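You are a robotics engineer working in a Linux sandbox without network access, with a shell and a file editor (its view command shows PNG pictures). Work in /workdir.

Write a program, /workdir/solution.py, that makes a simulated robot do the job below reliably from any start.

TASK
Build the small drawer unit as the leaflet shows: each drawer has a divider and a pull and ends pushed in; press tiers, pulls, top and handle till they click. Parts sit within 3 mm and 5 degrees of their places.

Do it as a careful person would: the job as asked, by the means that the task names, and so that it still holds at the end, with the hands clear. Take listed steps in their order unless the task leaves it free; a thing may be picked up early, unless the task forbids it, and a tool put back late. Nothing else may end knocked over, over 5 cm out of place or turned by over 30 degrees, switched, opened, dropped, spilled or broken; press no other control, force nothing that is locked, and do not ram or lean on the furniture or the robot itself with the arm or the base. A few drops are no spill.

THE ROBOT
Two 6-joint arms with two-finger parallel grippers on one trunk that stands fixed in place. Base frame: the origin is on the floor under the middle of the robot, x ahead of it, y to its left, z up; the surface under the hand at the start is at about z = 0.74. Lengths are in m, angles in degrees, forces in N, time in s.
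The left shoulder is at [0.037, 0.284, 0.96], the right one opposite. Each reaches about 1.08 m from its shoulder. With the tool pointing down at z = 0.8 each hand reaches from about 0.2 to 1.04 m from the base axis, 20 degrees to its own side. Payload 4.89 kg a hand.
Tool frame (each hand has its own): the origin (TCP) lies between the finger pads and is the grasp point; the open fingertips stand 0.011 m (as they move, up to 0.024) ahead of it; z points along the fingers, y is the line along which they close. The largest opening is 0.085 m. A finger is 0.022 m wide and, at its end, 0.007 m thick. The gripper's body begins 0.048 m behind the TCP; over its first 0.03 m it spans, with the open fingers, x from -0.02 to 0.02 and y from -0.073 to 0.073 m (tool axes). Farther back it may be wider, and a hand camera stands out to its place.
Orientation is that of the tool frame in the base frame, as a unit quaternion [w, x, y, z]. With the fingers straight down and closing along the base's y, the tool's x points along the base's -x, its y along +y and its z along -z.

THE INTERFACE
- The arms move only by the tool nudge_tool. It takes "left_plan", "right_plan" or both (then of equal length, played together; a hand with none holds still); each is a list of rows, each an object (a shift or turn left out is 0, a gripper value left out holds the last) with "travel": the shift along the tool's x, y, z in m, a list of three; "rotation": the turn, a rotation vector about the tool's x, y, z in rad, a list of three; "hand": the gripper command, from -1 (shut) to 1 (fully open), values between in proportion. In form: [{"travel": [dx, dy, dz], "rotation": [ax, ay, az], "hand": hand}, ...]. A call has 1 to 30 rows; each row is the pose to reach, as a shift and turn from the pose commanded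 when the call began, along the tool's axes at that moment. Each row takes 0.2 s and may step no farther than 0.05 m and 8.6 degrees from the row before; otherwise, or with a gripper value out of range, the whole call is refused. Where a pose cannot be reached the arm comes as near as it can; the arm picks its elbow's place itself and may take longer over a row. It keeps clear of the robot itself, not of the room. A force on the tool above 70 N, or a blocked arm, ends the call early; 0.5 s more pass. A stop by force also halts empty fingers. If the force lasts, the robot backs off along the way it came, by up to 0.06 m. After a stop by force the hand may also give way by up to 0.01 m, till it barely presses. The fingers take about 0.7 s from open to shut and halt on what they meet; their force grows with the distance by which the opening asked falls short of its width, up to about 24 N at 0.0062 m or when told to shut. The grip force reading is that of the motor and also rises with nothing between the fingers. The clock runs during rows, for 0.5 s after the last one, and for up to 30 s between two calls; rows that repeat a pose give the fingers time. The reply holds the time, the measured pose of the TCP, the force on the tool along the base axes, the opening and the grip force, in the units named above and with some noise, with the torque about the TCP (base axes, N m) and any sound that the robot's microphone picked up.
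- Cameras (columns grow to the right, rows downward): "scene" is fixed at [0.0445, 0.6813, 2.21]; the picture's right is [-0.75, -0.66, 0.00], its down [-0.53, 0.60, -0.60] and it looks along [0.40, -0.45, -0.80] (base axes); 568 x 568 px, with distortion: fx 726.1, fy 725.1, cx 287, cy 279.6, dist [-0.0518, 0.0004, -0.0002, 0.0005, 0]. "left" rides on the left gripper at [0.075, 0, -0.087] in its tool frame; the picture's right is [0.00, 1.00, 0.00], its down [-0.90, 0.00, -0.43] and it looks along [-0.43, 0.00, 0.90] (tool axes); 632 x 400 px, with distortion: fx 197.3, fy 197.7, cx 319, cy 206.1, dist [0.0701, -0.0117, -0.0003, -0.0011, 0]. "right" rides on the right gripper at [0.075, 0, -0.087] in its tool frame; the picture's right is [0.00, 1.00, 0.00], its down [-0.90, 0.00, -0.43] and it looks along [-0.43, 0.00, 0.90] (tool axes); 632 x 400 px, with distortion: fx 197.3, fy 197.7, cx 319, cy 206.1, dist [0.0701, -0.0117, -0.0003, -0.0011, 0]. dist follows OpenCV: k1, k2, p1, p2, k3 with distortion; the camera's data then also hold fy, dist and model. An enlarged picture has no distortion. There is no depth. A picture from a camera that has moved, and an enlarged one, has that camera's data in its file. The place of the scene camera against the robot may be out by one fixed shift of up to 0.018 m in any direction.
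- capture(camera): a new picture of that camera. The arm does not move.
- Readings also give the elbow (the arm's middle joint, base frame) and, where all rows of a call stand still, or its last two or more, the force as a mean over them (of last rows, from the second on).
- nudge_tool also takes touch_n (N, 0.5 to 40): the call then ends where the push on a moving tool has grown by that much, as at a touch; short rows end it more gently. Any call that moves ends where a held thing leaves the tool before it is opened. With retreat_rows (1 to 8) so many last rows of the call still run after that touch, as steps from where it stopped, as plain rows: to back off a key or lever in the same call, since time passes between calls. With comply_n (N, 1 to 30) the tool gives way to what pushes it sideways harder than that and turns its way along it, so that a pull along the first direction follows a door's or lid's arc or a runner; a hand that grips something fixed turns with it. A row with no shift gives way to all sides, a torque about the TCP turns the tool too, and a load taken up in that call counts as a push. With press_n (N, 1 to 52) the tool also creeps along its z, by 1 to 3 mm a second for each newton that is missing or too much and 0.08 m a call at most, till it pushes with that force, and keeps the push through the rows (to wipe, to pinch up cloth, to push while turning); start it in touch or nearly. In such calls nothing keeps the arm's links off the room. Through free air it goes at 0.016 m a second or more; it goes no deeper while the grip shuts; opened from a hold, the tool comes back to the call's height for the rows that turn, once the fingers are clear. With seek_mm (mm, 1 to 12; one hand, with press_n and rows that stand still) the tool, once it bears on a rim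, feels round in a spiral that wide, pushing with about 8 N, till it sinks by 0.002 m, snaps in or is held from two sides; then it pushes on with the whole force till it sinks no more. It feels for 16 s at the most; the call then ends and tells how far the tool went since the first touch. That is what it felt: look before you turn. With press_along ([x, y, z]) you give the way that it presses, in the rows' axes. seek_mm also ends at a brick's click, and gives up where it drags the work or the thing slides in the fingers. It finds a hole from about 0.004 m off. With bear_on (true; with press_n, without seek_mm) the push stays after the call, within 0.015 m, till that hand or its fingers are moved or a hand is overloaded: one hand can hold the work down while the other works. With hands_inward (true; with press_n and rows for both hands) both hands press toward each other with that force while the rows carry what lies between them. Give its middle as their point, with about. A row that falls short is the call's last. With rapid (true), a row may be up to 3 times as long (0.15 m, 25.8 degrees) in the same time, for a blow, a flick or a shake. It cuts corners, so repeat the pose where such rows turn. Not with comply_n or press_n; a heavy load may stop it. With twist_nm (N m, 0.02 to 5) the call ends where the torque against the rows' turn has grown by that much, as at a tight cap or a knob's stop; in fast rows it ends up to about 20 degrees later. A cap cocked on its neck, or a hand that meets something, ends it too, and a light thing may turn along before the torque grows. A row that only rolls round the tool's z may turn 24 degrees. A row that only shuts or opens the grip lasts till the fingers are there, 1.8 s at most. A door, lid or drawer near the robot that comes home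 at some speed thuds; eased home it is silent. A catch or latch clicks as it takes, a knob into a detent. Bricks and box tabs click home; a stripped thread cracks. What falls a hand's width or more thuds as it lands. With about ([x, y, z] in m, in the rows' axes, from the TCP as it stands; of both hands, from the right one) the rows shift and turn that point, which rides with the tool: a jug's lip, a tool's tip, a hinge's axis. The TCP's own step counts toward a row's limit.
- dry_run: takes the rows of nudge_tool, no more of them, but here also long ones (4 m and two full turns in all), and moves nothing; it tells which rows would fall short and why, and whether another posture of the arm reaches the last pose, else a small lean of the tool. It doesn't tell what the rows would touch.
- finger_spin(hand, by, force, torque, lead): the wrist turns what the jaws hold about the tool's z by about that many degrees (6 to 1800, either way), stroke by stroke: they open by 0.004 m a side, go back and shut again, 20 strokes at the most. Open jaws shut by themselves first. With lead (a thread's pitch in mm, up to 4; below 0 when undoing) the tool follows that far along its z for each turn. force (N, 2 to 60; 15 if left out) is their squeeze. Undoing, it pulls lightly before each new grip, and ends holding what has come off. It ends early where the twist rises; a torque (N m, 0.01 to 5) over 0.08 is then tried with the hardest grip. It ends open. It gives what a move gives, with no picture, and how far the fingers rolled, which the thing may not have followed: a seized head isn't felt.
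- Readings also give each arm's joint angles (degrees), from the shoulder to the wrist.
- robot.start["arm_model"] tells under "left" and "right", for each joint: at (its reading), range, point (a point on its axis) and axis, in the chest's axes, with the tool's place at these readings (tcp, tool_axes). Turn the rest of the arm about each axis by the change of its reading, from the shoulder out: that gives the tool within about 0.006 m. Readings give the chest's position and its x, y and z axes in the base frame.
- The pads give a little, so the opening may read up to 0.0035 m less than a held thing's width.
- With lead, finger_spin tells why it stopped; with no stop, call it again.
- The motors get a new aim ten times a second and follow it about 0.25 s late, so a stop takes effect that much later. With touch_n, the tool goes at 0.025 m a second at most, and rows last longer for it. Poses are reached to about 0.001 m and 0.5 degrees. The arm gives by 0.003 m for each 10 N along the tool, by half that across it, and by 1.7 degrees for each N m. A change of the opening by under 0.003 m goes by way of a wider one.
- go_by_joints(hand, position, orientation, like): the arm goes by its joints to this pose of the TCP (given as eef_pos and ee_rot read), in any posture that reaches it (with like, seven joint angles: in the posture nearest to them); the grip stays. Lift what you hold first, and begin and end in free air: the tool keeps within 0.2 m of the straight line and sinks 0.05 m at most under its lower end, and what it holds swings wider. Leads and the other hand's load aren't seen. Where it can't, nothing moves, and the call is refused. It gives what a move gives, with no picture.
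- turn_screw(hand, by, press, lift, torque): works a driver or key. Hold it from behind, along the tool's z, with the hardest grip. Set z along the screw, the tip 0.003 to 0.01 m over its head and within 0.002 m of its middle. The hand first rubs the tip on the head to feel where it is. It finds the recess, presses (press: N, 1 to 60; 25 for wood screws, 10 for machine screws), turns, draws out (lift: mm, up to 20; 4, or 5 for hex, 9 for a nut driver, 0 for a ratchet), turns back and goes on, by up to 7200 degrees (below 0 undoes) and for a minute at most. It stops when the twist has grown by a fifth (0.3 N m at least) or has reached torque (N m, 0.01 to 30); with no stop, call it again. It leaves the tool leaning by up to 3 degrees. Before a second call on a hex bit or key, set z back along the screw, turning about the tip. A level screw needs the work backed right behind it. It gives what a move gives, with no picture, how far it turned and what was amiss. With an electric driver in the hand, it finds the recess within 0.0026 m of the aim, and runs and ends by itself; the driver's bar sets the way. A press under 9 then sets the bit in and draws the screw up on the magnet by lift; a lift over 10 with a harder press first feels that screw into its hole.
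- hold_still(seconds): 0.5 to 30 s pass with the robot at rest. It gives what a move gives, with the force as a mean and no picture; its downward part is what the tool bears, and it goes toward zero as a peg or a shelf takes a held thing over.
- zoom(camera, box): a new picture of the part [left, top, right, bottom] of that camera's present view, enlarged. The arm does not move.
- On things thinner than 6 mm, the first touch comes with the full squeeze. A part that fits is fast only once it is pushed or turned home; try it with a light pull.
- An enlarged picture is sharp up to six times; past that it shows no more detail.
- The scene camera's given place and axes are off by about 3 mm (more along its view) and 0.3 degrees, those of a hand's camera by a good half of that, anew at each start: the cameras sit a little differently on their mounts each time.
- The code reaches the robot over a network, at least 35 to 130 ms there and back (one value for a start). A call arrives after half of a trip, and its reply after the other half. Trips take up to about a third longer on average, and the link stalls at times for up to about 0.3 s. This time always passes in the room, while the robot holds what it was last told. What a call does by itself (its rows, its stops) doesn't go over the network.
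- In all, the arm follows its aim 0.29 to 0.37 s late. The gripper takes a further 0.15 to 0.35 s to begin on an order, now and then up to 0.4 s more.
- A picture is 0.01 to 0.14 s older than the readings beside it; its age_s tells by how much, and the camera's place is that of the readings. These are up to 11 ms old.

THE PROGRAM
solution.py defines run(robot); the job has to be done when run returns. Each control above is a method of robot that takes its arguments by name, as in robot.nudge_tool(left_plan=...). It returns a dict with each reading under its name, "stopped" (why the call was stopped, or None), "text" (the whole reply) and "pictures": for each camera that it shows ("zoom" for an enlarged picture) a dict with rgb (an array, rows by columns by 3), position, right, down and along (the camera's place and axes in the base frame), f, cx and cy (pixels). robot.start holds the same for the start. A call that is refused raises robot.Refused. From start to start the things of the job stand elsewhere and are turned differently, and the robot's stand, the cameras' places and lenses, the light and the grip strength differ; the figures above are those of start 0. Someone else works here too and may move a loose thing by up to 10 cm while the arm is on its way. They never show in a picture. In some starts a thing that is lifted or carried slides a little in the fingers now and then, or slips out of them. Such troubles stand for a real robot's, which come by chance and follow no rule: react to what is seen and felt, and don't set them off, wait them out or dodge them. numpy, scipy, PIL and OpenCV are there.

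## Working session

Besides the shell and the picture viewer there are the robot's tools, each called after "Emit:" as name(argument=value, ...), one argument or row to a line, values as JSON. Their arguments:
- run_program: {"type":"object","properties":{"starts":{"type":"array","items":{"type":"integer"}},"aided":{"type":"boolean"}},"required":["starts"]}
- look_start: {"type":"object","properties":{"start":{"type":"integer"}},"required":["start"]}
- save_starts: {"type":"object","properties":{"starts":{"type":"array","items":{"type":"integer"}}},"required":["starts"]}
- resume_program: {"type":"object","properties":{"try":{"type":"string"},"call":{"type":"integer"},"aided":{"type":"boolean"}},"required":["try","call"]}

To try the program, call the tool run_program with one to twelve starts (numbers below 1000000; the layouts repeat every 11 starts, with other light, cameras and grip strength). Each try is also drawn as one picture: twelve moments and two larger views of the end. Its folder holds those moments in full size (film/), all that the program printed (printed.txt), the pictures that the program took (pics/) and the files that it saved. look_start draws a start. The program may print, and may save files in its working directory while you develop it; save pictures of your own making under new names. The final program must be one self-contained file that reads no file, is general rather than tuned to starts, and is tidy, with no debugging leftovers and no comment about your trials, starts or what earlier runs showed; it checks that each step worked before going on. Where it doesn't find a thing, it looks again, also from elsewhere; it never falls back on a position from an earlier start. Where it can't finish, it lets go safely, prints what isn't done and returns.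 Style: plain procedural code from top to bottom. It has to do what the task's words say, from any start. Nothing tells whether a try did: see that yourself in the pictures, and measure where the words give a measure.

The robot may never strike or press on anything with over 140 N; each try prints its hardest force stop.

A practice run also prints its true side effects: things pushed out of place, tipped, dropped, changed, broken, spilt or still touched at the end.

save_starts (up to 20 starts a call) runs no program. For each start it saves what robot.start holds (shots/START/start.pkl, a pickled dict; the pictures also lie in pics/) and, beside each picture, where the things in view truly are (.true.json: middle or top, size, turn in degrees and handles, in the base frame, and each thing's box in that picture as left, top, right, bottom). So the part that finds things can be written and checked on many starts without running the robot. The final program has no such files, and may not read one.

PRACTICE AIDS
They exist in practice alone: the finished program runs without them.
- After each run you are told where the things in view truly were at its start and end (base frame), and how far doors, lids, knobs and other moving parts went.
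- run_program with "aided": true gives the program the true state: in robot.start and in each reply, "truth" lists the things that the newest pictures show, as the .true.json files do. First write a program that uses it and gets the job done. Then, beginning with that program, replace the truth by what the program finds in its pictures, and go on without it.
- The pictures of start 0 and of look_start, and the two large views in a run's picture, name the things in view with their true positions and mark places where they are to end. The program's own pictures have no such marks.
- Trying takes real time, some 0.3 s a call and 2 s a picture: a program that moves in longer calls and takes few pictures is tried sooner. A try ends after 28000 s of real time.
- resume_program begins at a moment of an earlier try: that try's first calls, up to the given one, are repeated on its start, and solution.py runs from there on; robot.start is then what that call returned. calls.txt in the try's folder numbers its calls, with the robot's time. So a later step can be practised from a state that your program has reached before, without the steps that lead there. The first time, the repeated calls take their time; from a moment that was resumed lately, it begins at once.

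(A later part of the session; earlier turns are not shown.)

Emit:
run_program(
  starts=[56,59,60,64,66,67,68,69,70,71,72,73],
)

```text
start 56: the program ran to its end; ended at 729 s after 358 calls; force stops 0; side effects: none; picture: runs/035_start56/film.png
truly, at the start (base frame, m): grey tier middle [0.909, -0.116, 0.765], turned -79.0 degrees; frosted drawer middle [0.718, -0.18, 0.758], turned -161.0 degrees; drawer divider middle [0.855, 0.232, 0.761], turned -76.0 degrees; frosted drawer middle [0.71, -0.41, 0.758], turned 78.0 degrees; drawer divider middle [0.889, 0.24, 0.761], turned -76.0 degrees; frosted drawer middle [0.934, -0.249, 0.758], turned -87.0 degrees; drawer divider middle [0.923, 0.248, 0.761], turned -76.0 degrees; purple tier middle [0.719, 0.232, 0.765], turned -53.0 degrees; yellow tier middle [0.711, 0.025, 0.765], turned -32.0 degrees; top tray middle [0.908, 0.062, 0.748], turned 25.0 degrees; carry handle middle [0.959, 0.257, 0.767], turned -76.0 degrees; drawer pull middle [0.923, -0.394, 0.749], turned 91.0 degrees; drawer pull middle [0.863, -0.436, 0.749], turned 165.0 degrees; drawer pull middle [0.991, -0.393, 0.749], turned -9.0 degrees; boxwood sprig middle [0.667, 0.387, 0.771], turned -90.0 degrees; boxwood sprig middle [0.721, 0.387, 0.771], turned -90.0 degrees
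truly, at the end (base frame, m): grey tier middle [0.749, -0.023, 0.765], turned -90.0 degrees; frosted drawer middle [0.748, -0.023, 0.849], turned -90.0 degrees; drawer divider middle [0.76, -0.023, 0.805], turned -89.0 degrees; frosted drawer middle [0.748, -0.023, 0.805], turned -89.0 degrees; drawer divider middle [0.76, -0.022, 0.761], turned -90.0 degrees; frosted drawer middle [0.748, -0.023, 0.761], turned -90.0 degrees; drawer divider middle [0.76, -0.022, 0.849], turned -90.0 degrees; purple tier middle [0.749, -0.023, 0.809], turned -90.0 degrees; yellow tier middle [0.749, -0.023, 0.853], turned -90.0 degrees; top tray middle [0.749, -0.023, 0.881], turned 90.0 degrees; carry handle middle [0.749, -0.023, 0.897], turned -90.0 degrees; drawer pull middle [0.678, -0.024, 0.814], turned -89.0 degrees; drawer pull middle [0.678, -0.023, 0.77], turned -90.0 degrees; drawer pull middle [0.678, -0.023, 0.859], turned -90.0 degrees; boxwood sprig middle [0.667, 0.387, 0.771], turned -90.0 degrees; yellow grass sprig middle [0.667, 0.453, 0.771], turned -90.0 degrees
Trouble: the right hand was stopped on its way: stopped in row 10 (right hand): the held thing left
Done.

start 59: the program ran to its end; ended at 790 s after 390 calls; force stops 0; side effects: none; picture: runs/035_start59/film.png
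truly, at the start (base frame, m): grey tier middle [0.915, -0.142, 0.765], turned -105.0 degrees; frosted drawer middle [0.705, -0.255, 0.758], turned -28.0 degrees; drawer divider middle [0.867, 0.235, 0.761], turned -105.0 degrees; frosted drawer middle [0.777, -0.422, 0.758], turned -6.0 degrees; drawer divider middle [0.901, 0.226, 0.761], turned -105.0 degrees; frosted drawer middle [0.916, -0.283, 0.758], turned -86.0 degrees; drawer divider middle [0.935, 0.217, 0.761], turned -105.0 degrees; purple tier middle [0.698, 0.131, 0.765], turned -22.0 degrees; yellow tier middle [0.692, -0.075, 0.765], turned 39.0 degrees; top tray middle [0.895, 0.028, 0.748], turned 173.0 degrees; carry handle middle [0.981, 0.221, 0.776], turned -136.0 degrees; drawer pull middle [1.066, -0.31, 0.749], turned -92.0 degrees; drawer pull middle [0.898, -0.396, 0.749], turned 56.0 degrees; drawer pull middle [0.664, -0.466, 0.749], turned -36.0 degrees; boxwood sprig middle [0.667, 0.387, 0.771], turned -90.0 degrees; boxwood sprig middle [0.721, 0.387, 0.771], turned -90.0 degrees
truly, at the end (base frame, m): grey tier middle [0.752, -0.033, 0.765], turned -92.0 degrees; frosted drawer middle [0.751, -0.034, 0.805], turned -92.0 degrees; drawer divider middle [0.763, -0.034, 0.805], turned -91.0 degrees; frosted drawer middle [0.751, -0.033, 0.849], turned -92.0 degrees; drawer divider middle [0.763, -0.033, 0.761], turned -91.0 degrees; frosted drawer middle [0.751, -0.033, 0.761], turned -91.0 degrees; drawer divider middle [0.763, -0.033, 0.849], turned -92.0 degrees; purple tier middle [0.752, -0.033, 0.809], turned -92.0 degrees; yellow tier middle [0.752, -0.033, 0.853], turned -92.0 degrees; top tray middle [0.752, -0.033, 0.881], turned -92.0 degrees; carry handle middle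 [0.752, -0.033, 0.897], turned -92.0 degrees; drawer pull middle [0.681, -0.032, 0.814], turned -92.0 degrees; drawer pull middle [0.681, -0.031, 0.859], turned -92.0 degrees; drawer pull middle [0.681, -0.032, 0.77], turned -91.0 degrees; boxwood sprig middle [0.667, 0.387, 0.771], turned -90.0 degrees; yellow grass sprig middle [0.667, 0.453, 0.771], turned -90.0 degrees
Trouble: the right hand was stopped on its way: stopped in row 1 (right hand): the held thing left 
Trouble: the right hand was stopped on its way: stopped in row 8 (right hand): the held thing left 
Trouble: the left hand was stopped on its way: stopped in row 1 (left hand): the held thing left th
Done.

start 60: the program ran to its end; ended at 728 s after 362 calls; force stops 0; side effects: none; picture: runs/035_start60/film.png
truly, at the start (base frame, m): grey tier middle [0.701, -0.099, 0.765], turned -75.0 degrees; frosted drawer middle [0.689, -0.264, 0.758], turned -91.0 degrees; drawer divider middle [0.841, 0.255, 0.761], turned -109.0 degrees; frosted drawer middle [0.73, -0.409, 0.758], turned -93.0 degrees; drawer divider middle [0.874, 0.243, 0.761], turned -109.0 degrees; frosted drawer middle [0.922, -0.136, 0.758], turned -104.0 degrees; drawer divider middle [0.907, 0.232, 0.761], turned -109.0 degrees; purple tier middle [0.702, 0.262, 0.765], turned 124.0 degrees; yellow tier middle [0.711, 0.077, 0.765], turned -88.0 degrees; top tray middle [0.917, 0.053, 0.748], turned 27.0 degrees; carry handle middle [0.942, 0.22, 0.767], turned -109.0 degrees; drawer pull middle [0.857, -0.347, 0.749], turned -113.0 degrees; drawer pull middle [0.986, -0.263, 0.749], turned 68.0 degrees; drawer pull middle [0.897, -0.283, 0.749], turned -148.0 degrees; boxwood sprig middle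 [0.667, 0.387, 0.771], turned -90.0 degrees; boxwood sprig middle [0.721, 0.387, 0.771], turned -90.0 degrees
truly, at the end (base frame, m): grey tier middle [0.753, -0.065, 0.765], turned -90.0 degrees; frosted drawer middle [0.752, -0.065, 0.761], turned -90.0 degrees; drawer divider middle [0.763, -0.065, 0.849], turned -90.0 degrees; frosted drawer middle [0.751, -0.065, 0.805], turned -90.0 degrees; drawer divider middle [0.764, -0.064, 0.805], turned -90.0 degrees; frosted drawer middle [0.751, -0.065, 0.849], turned -90.0 degrees; drawer divider middle [0.764, -0.065, 0.761], turned -90.0 degrees; purple tier middle [0.753, -0.065, 0.809], turned -90.0 degrees; yellow tier middle [0.753, -0.065, 0.853], turned -90.0 degrees; top tray middle [0.753, -0.065, 0.881], turned 90.0 degrees; carry handle middle [0.753, -0.065, 0.897], turned -90.0 degrees; drawer pull middle [0.682, -0.065, 0.77], turned -90.0 degrees; drawer pull middle [0.682, -0.065, 0.859], turned -90.0 degrees; drawer pull middle [0.682, -0.065, 0.814], turned -89.0 degrees; boxwood sprig middle [0.667, 0.387, 0.771], turned -90.0 degrees; yellow grass sprig middle [0.667, 0.453, 0.771], turned -90.0 degrees
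Trouble: the fingers did not close on the pull 2
Trouble: the left hand was stopped on its way: stopped in row 9 (left hand): the held thing left th
Done.

start 64: the program ran to its end; ended at 761 s after 375 calls; force stops 0; side effects: none; picture: runs/035_start64/film.png
truly, at the start (base frame, m): grey tier middle [0.873, -0.124, 0.765], turned -85.0 degrees; frosted drawer middle [0.668, -0.256, 0.758], turned 174.0 degrees; drawer divider middle [0.81, 0.227, 0.761], turned -79.0 degrees; frosted drawer middle [0.775, -0.413, 0.758], turned -114.0 degrees; drawer divider middle [0.844, 0.233, 0.761], turned -79.0 degrees; frosted drawer middle [0.947, -0.266, 0.758], turned -93.0 degrees; drawer divider middle [0.879, 0.24, 0.761], turned -79.0 degrees; purple tier middle [0.678, 0.179, 0.765], turned 26.0 degrees; yellow tier middle [0.688, -0.097, 0.765], turned 4.0 degrees; top tray middle [0.867, 0.05, 0.748], turned -151.0 degrees; carry handle middle [0.924, 0.238, 0.776], turned -100.0 degrees; drawer pull middle [1.123, -0.372, 0.749], turned 34.0 degrees; drawer pull middle [0.972, -0.399, 0.749], turned 47.0 degrees; drawer pull middle [0.844, -0.3, 0.749], turned -72.0 degrees; boxwood sprig middle [0.667, 0.387, 0.771], turned -90.0 degrees; boxwood sprig middle [0.721, 0.387, 0.771], turned -90.0 degrees
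truly, at the end (base frame, m): grey tier middle [0.739, -0.045, 0.765], turned -90.0 degrees; frosted drawer middle [0.738, -0.045, 0.849], turned -90.0 degrees; drawer divider middle [0.75, -0.044, 0.761], turned -90.0 degrees; frosted drawer middle [0.738, -0.045, 0.805], turned -90.0 degrees; drawer divider middle [0.75, -0.044, 0.849], turned -90.0 degrees; frosted drawer middle [0.738, -0.044, 0.761], turned -90.0 degrees; drawer divider middle [0.75, -0.044, 0.805], turned -90.0 degrees; purple tier middle [0.739, -0.045, 0.809], turned -90.0 degrees; yellow tier middle [0.739, -0.045, 0.853], turned -90.0 degrees; top tray middle [0.739, -0.045, 0.881], turned -90.0 degrees; carry handle middle [0.739, -0.045, 0.897], turned -90.0 degrees; drawer pull middle [0.668, -0.044, 0.859], turned -91.0 degrees; drawer pull middle [0.668, -0.044, 0.814], turned -90.0 degrees; drawer pull middle [0.668, -0.044, 0.77], turned -90.0 degrees; boxwood sprig middle [0.667, 0.387, 0.771], turned -90.0 degrees; yellow grass sprig middle [0.667, 0.453, 0.771], turned -90.0 degrees
Trouble: the right hand was stopped on its way: stopped in row 16 (right hand): the held thing left
Done.

start 66: the program ran to its end; ended at 678 s after 341 calls; force stops 0; side effects: none; picture: runs/035_start66/film.png
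truly, at the start (base frame, m): grey tier middle [0.856, -0.133, 0.765], turned 89.0 degrees; frosted drawer middle [0.709, -0.208, 0.758], turned -89.0 degrees; drawer divider middle [0.822, 0.253, 0.761], turned -94.0 degrees; frosted drawer middle [0.731, -0.409, 0.758], turned -36.0 degrees; drawer divider middle [0.857, 0.25, 0.761], turned -94.0 degrees; frosted drawer middle [0.885, -0.324, 0.758], turned 175.0 degrees; drawer divider middle [0.892, 0.248, 0.761], turned -94.0 degrees; purple tier middle [0.699, 0.245, 0.765], turned 116.0 degrees; yellow tier middle [0.687, -0.035, 0.765], turned -18.0 degrees; top tray middle [0.879, 0.099, 0.748], turned 98.0 degrees; carry handle middle [0.929, 0.245, 0.767], turned -94.0 degrees; drawer pull middle [0.955, -0.478, 0.749], turned -18.0 degrees; drawer pull middle [0.968, -0.369, 0.749], turned -72.0 degrees; drawer pull middle [1.016, -0.222, 0.749], turned -178.0 degrees; boxwood sprig middle [0.667, 0.387, 0.771], turned -90.0 degrees; boxwood sprig middle [0.721, 0.387, 0.771], turned -90.0 degrees
truly, at the end (base frame, m): grey tier middle [0.752, -0.024, 0.765], turned -90.0 degrees; frosted drawer middle [0.751, -0.024, 0.761], turned -90.0 degrees; drawer divider middle [0.762, -0.024, 0.849], turned -90.0 degrees; frosted drawer middle [0.75, -0.024, 0.849], turned -90.0 degrees; drawer divider middle [0.763, -0.024, 0.805], turned -90.0 degrees; frosted drawer middle [0.75, -0.024, 0.805], turned -90.0 degrees; drawer divider middle [0.763, -0.023, 0.761], turned -90.0 degrees; purple tier middle [0.752, -0.024, 0.809], turned -90.0 degrees; yellow tier middle [0.752, -0.024, 0.853], turned -90.0 degrees; top tray middle [0.752, -0.024, 0.881], turned 90.0 degrees; carry handle middle [0.752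, -0.024, 0.897], turned -90.0 degrees; drawer pull middle [0.681, -0.023, 0.77], turned -90.0 degrees; drawer pull middle [0.681, -0.024, 0.814], turned -90.0 degrees; drawer pull middle [0.68, -0.024, 0.859], turned -91.0 degrees; boxwood sprig middle [0.667, 0.387, 0.771], turned -90.0 degrees; yellow grass sprig middle [0.667, 0.453, 0.771], turned -90.0 degrees
Trouble: the left hand was stopped on its way: stopped in row 18 (left hand): the held thing left t
Trouble: the drawer 1 could not be lifted
Done.

start 67: the program ran to its end; ended at 660 s after 319 calls; force stops 0; side effects: none; picture: runs/035_start67/film.png
truly, at the start (base frame, m): grey tier middle [0.909, -0.116, 0.765], turned -79.0 degrees; frosted drawer middle [0.718, -0.18, 0.758], turned -161.0 degrees; drawer divider middle [0.855, 0.232, 0.761], turned -76.0 degrees; frosted drawer middle [0.71, -0.41, 0.758], turned 78.0 degrees; drawer divider middle [0.889, 0.24, 0.761], turned -76.0 degrees; frosted drawer middle [0.934, -0.249, 0.758], turned -87.0 degrees; drawer divider middle [0.923, 0.248, 0.761], turned -76.0 degrees; purple tier middle [0.719, 0.232, 0.765], turned -53.0 degrees; yellow tier middle [0.711, 0.025, 0.765], turned -32.0 degrees; top tray middle [0.908, 0.062, 0.748], turned 25.0 degrees; carry handle middle [0.959, 0.257, 0.767], turned -76.0 degrees; drawer pull middle [0.923, -0.394, 0.749], turned 91.0 degrees; drawer pull middle [0.863, -0.436, 0.749], turned 165.0 degrees; drawer pull middle [0.991, -0.393, 0.749], turned -9.0 degrees; boxwood sprig middle [0.667, 0.387, 0.771], turned -90.0 degrees; boxwood sprig middle [0.721, 0.387, 0.771], turned -90.0 degrees
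truly, at the end (base frame, m): grey tier middle [0.752, -0.023, 0.765], turned -90.0 degrees; frosted drawer middle [0.75, -0.022, 0.849], turned -91.0 degrees; drawer divider middle [0.762, -0.023, 0.805], turned -90.0 degrees; frosted drawer middle [0.75, -0.023, 0.805], turned -90.0 degrees; drawer divider middle [0.763, -0.022, 0.761], turned -91.0 degrees; frosted drawer middle [0.75, -0.022, 0.761], turned -90.0 degrees; drawer divider middle [0.762, -0.023, 0.849], turned -91.0 degrees; purple tier middle [0.752, -0.023, 0.809], turned -90.0 degrees; yellow tier middle [0.752, -0.023, 0.853], turned -91.0 degrees; top tray middle [0.752, -0.023, 0.881], turned 89.0 degrees; carry handle middle [0.752, -0.023, 0.897], turned -91.0 degrees; drawer pull middle [0.681, -0.023, 0.814], turned -90.0 degrees; drawer pull middle [0.681, -0.022, 0.77], turned -90.0 degrees; drawer pull middle [0.681, -0.022, 0.859], turned -91.0 degrees; boxwood sprig middle [0.667, 0.387, 0.771], turned -90.0 degrees; yellow grass sprig middle [0.667, 0.453, 0.771], turned -90.0 degrees
Done.

start 68: the program ran to its end; ended at 576 s after 286 calls; force stops 0; side effects: none; picture: runs/035_start68/film.png
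truly, at the start (base frame, m): grey tier middle [0.803, -0.103, 0.765], turned 172.0 degrees; frosted drawer middle [0.752, -0.294, 0.758], turned 40.0 degrees; drawer divider middle [0.868, 0.234, 0.761], turned -83.0 degrees; frosted drawer middle [0.752, -0.449, 0.758], turned -74.0 degrees; drawer divider middle [0.903, 0.238, 0.761], turned -83.0 degrees; frosted drawer middle [0.964, -0.106, 0.758], turned 113.0 degrees; drawer divider middle [0.938, 0.242, 0.761], turned -83.0 degrees; purple tier middle [0.748, 0.268, 0.765], turned -168.0 degrees; yellow tier middle [0.778, 0.096, 0.765], turned -86.0 degrees; top tray middle [0.989, 0.061, 0.748], turned -100.0 degrees; carry handle middle [0.974, 0.246, 0.767], turned -83.0 degrees; drawer pull middle [0.879, -0.226, 0.749], turned 53.0 degrees; drawer pull middle [0.96, -0.258, 0.749], turned 125.0 degrees; drawer pull middle [0.866, -0.311, 0.749], turned 149.0 degrees; boxwood sprig middle [0.717, 0.387, 0.771], turned -90.0 degrees
truly, at the end (base frame, m): grey tier middle [0.796, -0.044, 0.765], turned -90.0 degrees; frosted drawer middle [0.794, -0.043, 0.805], turned -90.0 degrees; drawer divider middle [0.806, -0.043, 0.805], turned -90.0 degrees; frosted drawer middle [0.794, -0.044, 0.761], turned -90.0 degrees; drawer divider middle [0.806, -0.044, 0.761], turned -90.0 degrees; frosted drawer middle [0.794, -0.045, 0.849], turned -90.0 degrees; drawer divider middle [0.806, -0.045, 0.849], turned -90.0 degrees; purple tier middle [0.796, -0.044, 0.809], turned -90.0 degrees; yellow tier middle [0.796, -0.044, 0.853], turned -90.0 degrees; top tray middle [0.796, -0.044, 0.881], turned -90.0 degrees; carry handle middle [0.796, -0.044, 0.897], turned -91.0 degrees; drawer pull middle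 [0.724, -0.043, 0.814], turned -91.0 degrees; drawer pull middle [0.724, -0.044, 0.859], turned -90.0 degrees; drawer pull middle [0.724, -0.043, 0.77], turned -91.0 degrees; boxwood sprig middle [0.717, 0.387, 0.771], turned -90.0 degrees; yellow grass sprig middle [0.717, 0.453, 0.771], turned -90.0 degrees
Done.

start 69: the program ran to its end; ended at 796 s after 400 calls; force stops 0; side effects: none; picture: runs/035_start69/film.png
truly, at the start (base frame, m): grey tier middle [0.873, -0.08, 0.765], turned -99.0 degrees; frosted drawer middle [0.692, -0.124, 0.758], turned 155.0 degrees; drawer divider middle [0.822, 0.212, 0.761], turned -89.0 degrees; frosted drawer middle [0.879, -0.438, 0.758], turned 74.0 degrees; drawer divider middle [0.857, 0.212, 0.761], turned -89.0 degrees; frosted drawer middle [0.855, -0.294, 0.758], turned 87.0 degrees; drawer divider middle [0.892, 0.213, 0.761], turned -89.0 degrees; purple tier middle [0.71, 0.24, 0.765], turned 5.0 degrees; yellow tier middle [0.671, 0.056, 0.765], turned -15.0 degrees; top tray middle [0.852, 0.081, 0.748], turned 92.0 degrees; carry handle middle [0.929, 0.214, 0.767], turned -89.0 degrees; drawer pull middle [0.703, -0.417, 0.749], turned -56.0 degrees; drawer pull middle [0.726, -0.344, 0.749], turned -167.0 degrees; drawer pull middle [0.991, -0.318, 0.749], turned -114.0 degrees; boxwood sprig middle [0.667, 0.387, 0.771], turned -90.0 degrees; boxwood sprig middle [0.721, 0.387, 0.771], turned -90.0 degrees
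truly, at the end (base frame, m): grey tier middle [0.712, 0.02, 0.765], turned -89.0 degrees; frosted drawer middle [0.71, 0.02, 0.761], turned -89.0 degrees; drawer divider middle [0.722, 0.02, 0.805], turned -89.0 degrees; frosted drawer middle [0.711, 0.02, 0.849], turned -89.0 degrees; drawer divider middle [0.722, 0.02, 0.849], turned -89.0 degrees; frosted drawer middle [0.711, 0.02, 0.805], turned -89.0 degrees; drawer divider middle [0.722, 0.02, 0.761], turned -89.0 degrees; purple tier middle [0.712, 0.02, 0.809], turned -89.0 degrees; yellow tier middle [0.712, 0.02, 0.853], turned -89.0 degrees; top tray middle [0.712, 0.02, 0.881], turned 91.0 degrees; carry handle middle [0.712, 0.02, 0.897], turned -89.0 degrees; drawer pull middle [0.641, 0.019, 0.814], turned -89.0 degrees; drawer pull middle [0.64, 0.018, 0.77], turned -89.0 degrees; drawer pull middle [0.641, 0.019, 0.859], turned -88.0 degrees; boxwood sprig middle [0.667, 0.387, 0.771], turned -90.0 degrees; yellow grass sprig middle [0.667, 0.453, 0.771], turned -90.0 degrees
Trouble: the right hand was stopped on its way: stopped in row 12 (right hand): the held thing left
Done.

start 70: the program ran to its end; ended at 681 s after 339 calls; force stops 0; side effects: none; picture: runs/035_start70/film.png
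truly, at the start (base frame, m): grey tier middle [0.915, -0.142, 0.765], turned -105.0 degrees; frosted drawer middle [0.705, -0.255, 0.758], turned -28.0 degrees; drawer divider middle [0.867, 0.235, 0.761], turned -105.0 degrees; frosted drawer middle [0.777, -0.422, 0.758], turned -6.0 degrees; drawer divider middle [0.901, 0.226, 0.761], turned -105.0 degrees; frosted drawer middle [0.916, -0.283, 0.758], turned -86.0 degrees; drawer divider middle [0.935, 0.217, 0.761], turned -105.0 degrees; purple tier middle [0.698, 0.131, 0.765], turned -22.0 degrees; yellow tier middle [0.692, -0.075, 0.765], turned 39.0 degrees; top tray middle [0.895, 0.028, 0.748], turned 173.0 degrees; carry handle middle [0.981, 0.221, 0.776], turned -136.0 degrees; drawer pull middle [1.066, -0.31, 0.749], turned -92.0 degrees; drawer pull middle [0.898, -0.396, 0.749], turned 56.0 degrees; drawer pull middle [0.664, -0.466, 0.749], turned -36.0 degrees; boxwood sprig middle [0.667, 0.387, 0.771], turned -90.0 degrees; boxwood sprig middle [0.721, 0.387, 0.771], turned -90.0 degrees
truly, at the end (base frame, m): grey tier middle [0.741, -0.035, 0.765], turned -92.0 degrees; frosted drawer middle [0.739, -0.034, 0.805], turned -91.0 degrees; drawer divider middle [0.751, -0.034, 0.805], turned -91.0 degrees; frosted drawer middle [0.739, -0.035, 0.849], turned -92.0 degrees; drawer divider middle [0.751, -0.034, 0.761], turned -91.0 degrees; frosted drawer middle [0.739, -0.034, 0.761], turned -92.0 degrees; drawer divider middle [0.752, -0.035, 0.849], turned -92.0 degrees; purple tier middle [0.741, -0.035, 0.809], turned -92.0 degrees; yellow tier middle [0.741, -0.035, 0.853], turned -92.0 degrees; top tray middle [0.741, -0.035, 0.881], turned -92.0 degrees; carry handle middle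 [0.741, -0.035, 0.897], turned -92.0 degrees; drawer pull middle [0.669, -0.033, 0.814], turned -91.0 degrees; drawer pull middle [0.67, -0.033, 0.859], turned -92.0 degrees; drawer pull middle [0.669, -0.032, 0.77], turned -92.0 degrees; boxwood sprig middle [0.667, 0.387, 0.771], turned -90.0 degrees; yellow grass sprig middle [0.667, 0.453, 0.771], turned -90.0 degrees
Trouble: the yellow tier is not where it was
Trouble: the pull 3 is not where it was
Done.

start 71: the program ran to its end; ended at 650 s after 324 calls; force stops 0; side effects: none; picture: runs/035_start71/film.png
truly, at the start (base frame, m): grey tier middle [0.701, -0.099, 0.765], turned -75.0 degrees; frosted drawer middle [0.689, -0.264, 0.758], turned -91.0 degrees; drawer divider middle [0.841, 0.255, 0.761], turned -109.0 degrees; frosted drawer middle [0.73, -0.409, 0.758], turned -93.0 degrees; drawer divider middle [0.874, 0.243, 0.761], turned -109.0 degrees; frosted drawer middle [0.922, -0.136, 0.758], turned -104.0 degrees; drawer divider middle [0.907, 0.232, 0.761], turned -109.0 degrees; purple tier middle [0.702, 0.262, 0.765], turned 124.0 degrees; yellow tier middle [0.711, 0.077, 0.765], turned -88.0 degrees; top tray middle [0.917, 0.053, 0.748], turned 27.0 degrees; carry handle middle [0.942, 0.22, 0.767], turned -109.0 degrees; drawer pull middle [0.857, -0.347, 0.749], turned -113.0 degrees; drawer pull middle [0.986, -0.263, 0.749], turned 68.0 degrees; drawer pull middle [0.897, -0.283, 0.749], turned -148.0 degrees; boxwood sprig middle [0.667, 0.387, 0.771], turned -90.0 degrees; boxwood sprig middle [0.721, 0.387, 0.771], turned -90.0 degrees
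truly, at the end (base frame, m): grey tier middle [0.751, -0.066, 0.765], turned -90.0 degrees; frosted drawer middle [0.75, -0.066, 0.761], turned -90.0 degrees; drawer divider middle [0.762, -0.067, 0.849], turned -90.0 degrees; frosted drawer middle [0.749, -0.066, 0.805], turned -90.0 degrees; drawer divider middle [0.762, -0.066, 0.805], turned -90.0 degrees; frosted drawer middle [0.75, -0.066, 0.849], turned -90.0 degrees; drawer divider middle [0.762, -0.066, 0.761], turned -89.0 degrees; purple tier middle [0.751, -0.066, 0.809], turned -90.0 degrees; yellow tier middle [0.751, -0.066, 0.853], turned -90.0 degrees; top tray middle [0.751, -0.066, 0.881], turned 90.0 degrees; carry handle middle [0.751, -0.066, 0.897], turned -90.0 degrees; drawer pull middle [0.68, -0.067, 0.77], turned -90.0 degrees; drawer pull middle [0.68, -0.066, 0.859], turned -90.0 degrees; drawer pull middle [0.68, -0.067, 0.814], turned -90.0 degrees; boxwood sprig middle [0.667, 0.387, 0.771], turned -90.0 degrees; yellow grass sprig middle [0.667, 0.453, 0.771], turned -90.0 degrees
Done.

start 72: the program ran to its end; ended at 627 s after 307 calls; force stops 0; side effects: none; picture: runs/035_start72/film.png
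truly, at the start (base frame, m): grey tier middle [0.883, -0.127, 0.765], turned -99.0 degrees; frosted drawer middle [0.708, -0.289, 0.758], turned -81.0 degrees; drawer divider middle [0.838, 0.203, 0.761], turned -80.0 degrees; frosted drawer middle [0.851, -0.435, 0.758], turned 81.0 degrees; drawer divider middle [0.873, 0.209, 0.761], turned -80.0 degrees; frosted drawer middle [0.923, -0.285, 0.758], turned -93.0 degrees; drawer divider middle [0.907, 0.215, 0.761], turned -80.0 degrees; purple tier middle [0.715, 0.07, 0.765], turned 73.0 degrees; yellow tier middle [0.702, -0.115, 0.765], turned 61.0 degrees; top tray middle [0.953, 0.031, 0.748], turned -95.0 degrees; carry handle middle [0.944, 0.221, 0.767], turned -80.0 degrees; drawer pull middle [0.996, -0.368, 0.749], turned 169.0 degrees; drawer pull middle [0.722, -0.445, 0.749], turned -28.0 degrees; drawer pull middle [0.661, -0.384, 0.749], turned 141.0 degrees; boxwood sprig middle [0.667, 0.387, 0.771], turned -90.0 degrees; boxwood sprig middle [0.721, 0.387, 0.771], turned -90.0 degrees
truly, at the end (base frame, m): grey tier middle [0.752, 0.034, 0.765], turned -91.0 degrees; frosted drawer middle [0.751, 0.035, 0.805], turned -91.0 degrees; drawer divider middle [0.763, 0.034, 0.805], turned -91.0 degrees; frosted drawer middle [0.75, 0.035, 0.849], turned -91.0 degrees; drawer divider middle [0.762, 0.035, 0.849], turned -91.0 degrees; frosted drawer middle [0.751, 0.035, 0.761], turned -91.0 degrees; drawer divider middle [0.762, 0.034, 0.761], turned -91.0 degrees; purple tier middle [0.752, 0.034, 0.809], turned -91.0 degrees; yellow tier middle [0.752, 0.034, 0.853], turned -91.0 degrees; top tray middle [0.752, 0.034, 0.881], turned -91.0 degrees; carry handle middle [0.752, 0.034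, 0.897], turned -91.0 degrees; drawer pull middle [0.68, 0.036, 0.859], turned -91.0 degrees; drawer pull middle [0.681, 0.036, 0.814], turned -91.0 degrees; drawer pull middle [0.681, 0.036, 0.77], turned -91.0 degrees; boxwood sprig middle [0.667, 0.387, 0.771], turned -90.0 degrees; yellow grass sprig middle [0.667, 0.453, 0.771], turned -90.0 degrees
Done.

start 73: the program ran to its end; ended at 618 s after 319 calls; force stops 0; side effects: none; picture: runs/035_start73/film.png
truly, at the start (base frame, m): grey tier middle [0.868, -0.141, 0.765], turned -90.0 degrees; frosted drawer middle [0.702, -0.116, 0.758], turned 92.0 degrees; drawer divider middle [0.866, 0.197, 0.761], turned -75.0 degrees; frosted drawer middle [0.699, -0.423, 0.758], turned -100.0 degrees; drawer divider middle [0.9, 0.206, 0.761], turned -75.0 degrees; frosted drawer middle [0.872, -0.3, 0.758], turned 84.0 degrees; drawer divider middle [0.934, 0.215, 0.761], turned -75.0 degrees; purple tier middle [0.709, 0.198, 0.765], turned -94.0 degrees; yellow tier middle [0.728, 0.04, 0.765], turned -86.0 degrees; top tray middle [0.908, 0.035, 0.748], turned 32.0 degrees; carry handle middle [0.969, 0.225, 0.767], turned -75.0 degrees; drawer pull middle [0.921, -0.388, 0.749], turned -170.0 degrees; drawer pull middle [0.715, -0.331, 0.749], turned -167.0 degrees; drawer pull middle [1.001, -0.216, 0.749], turned -104.0 degrees; boxwood sprig middle [0.667, 0.387, 0.771], turned -90.0 degrees; boxwood sprig middle [0.721, 0.387, 0.771], turned -90.0 degrees
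truly, at the end (base frame, m): grey tier middle [0.756, 0.006, 0.765], turned -91.0 degrees; frosted drawer middle [0.755, 0.007, 0.805], turned -91.0 degrees; drawer divider middle [0.767, 0.007, 0.761], turned -91.0 degrees; frosted drawer middle [0.755, 0.007, 0.761], turned -91.0 degrees; drawer divider middle [0.767, 0.006, 0.805], turned -91.0 degrees; frosted drawer middle [0.755, 0.006, 0.849], turned -91.0 degrees; drawer divider middle [0.767, 0.006, 0.849], turned -91.0 degrees; purple tier middle [0.756, 0.006, 0.809], turned -91.0 degrees; yellow tier middle [0.756, 0.006, 0.853], turned -91.0 degrees; top tray middle [0.756, 0.006, 0.881], turned 89.0 degrees; carry handle middle [0.756, 0.006, 0.897], turned -91.0 degrees; drawer pull middle [0.685, 0.008, 0.814], turned -91.0 degrees; drawer pull middle [0.685, 0.008, 0.77], turned -91.0 degrees; drawer pull middle [0.685, 0.008, 0.859], turned -92.0 degrees; boxwood sprig middle [0.667, 0.387, 0.771], turned -90.0 degrees; yellow grass sprig middle [0.667, 0.453, 0.771], turned -90.0 degrees
Trouble: the yellow tier met something above the table
Done.
```

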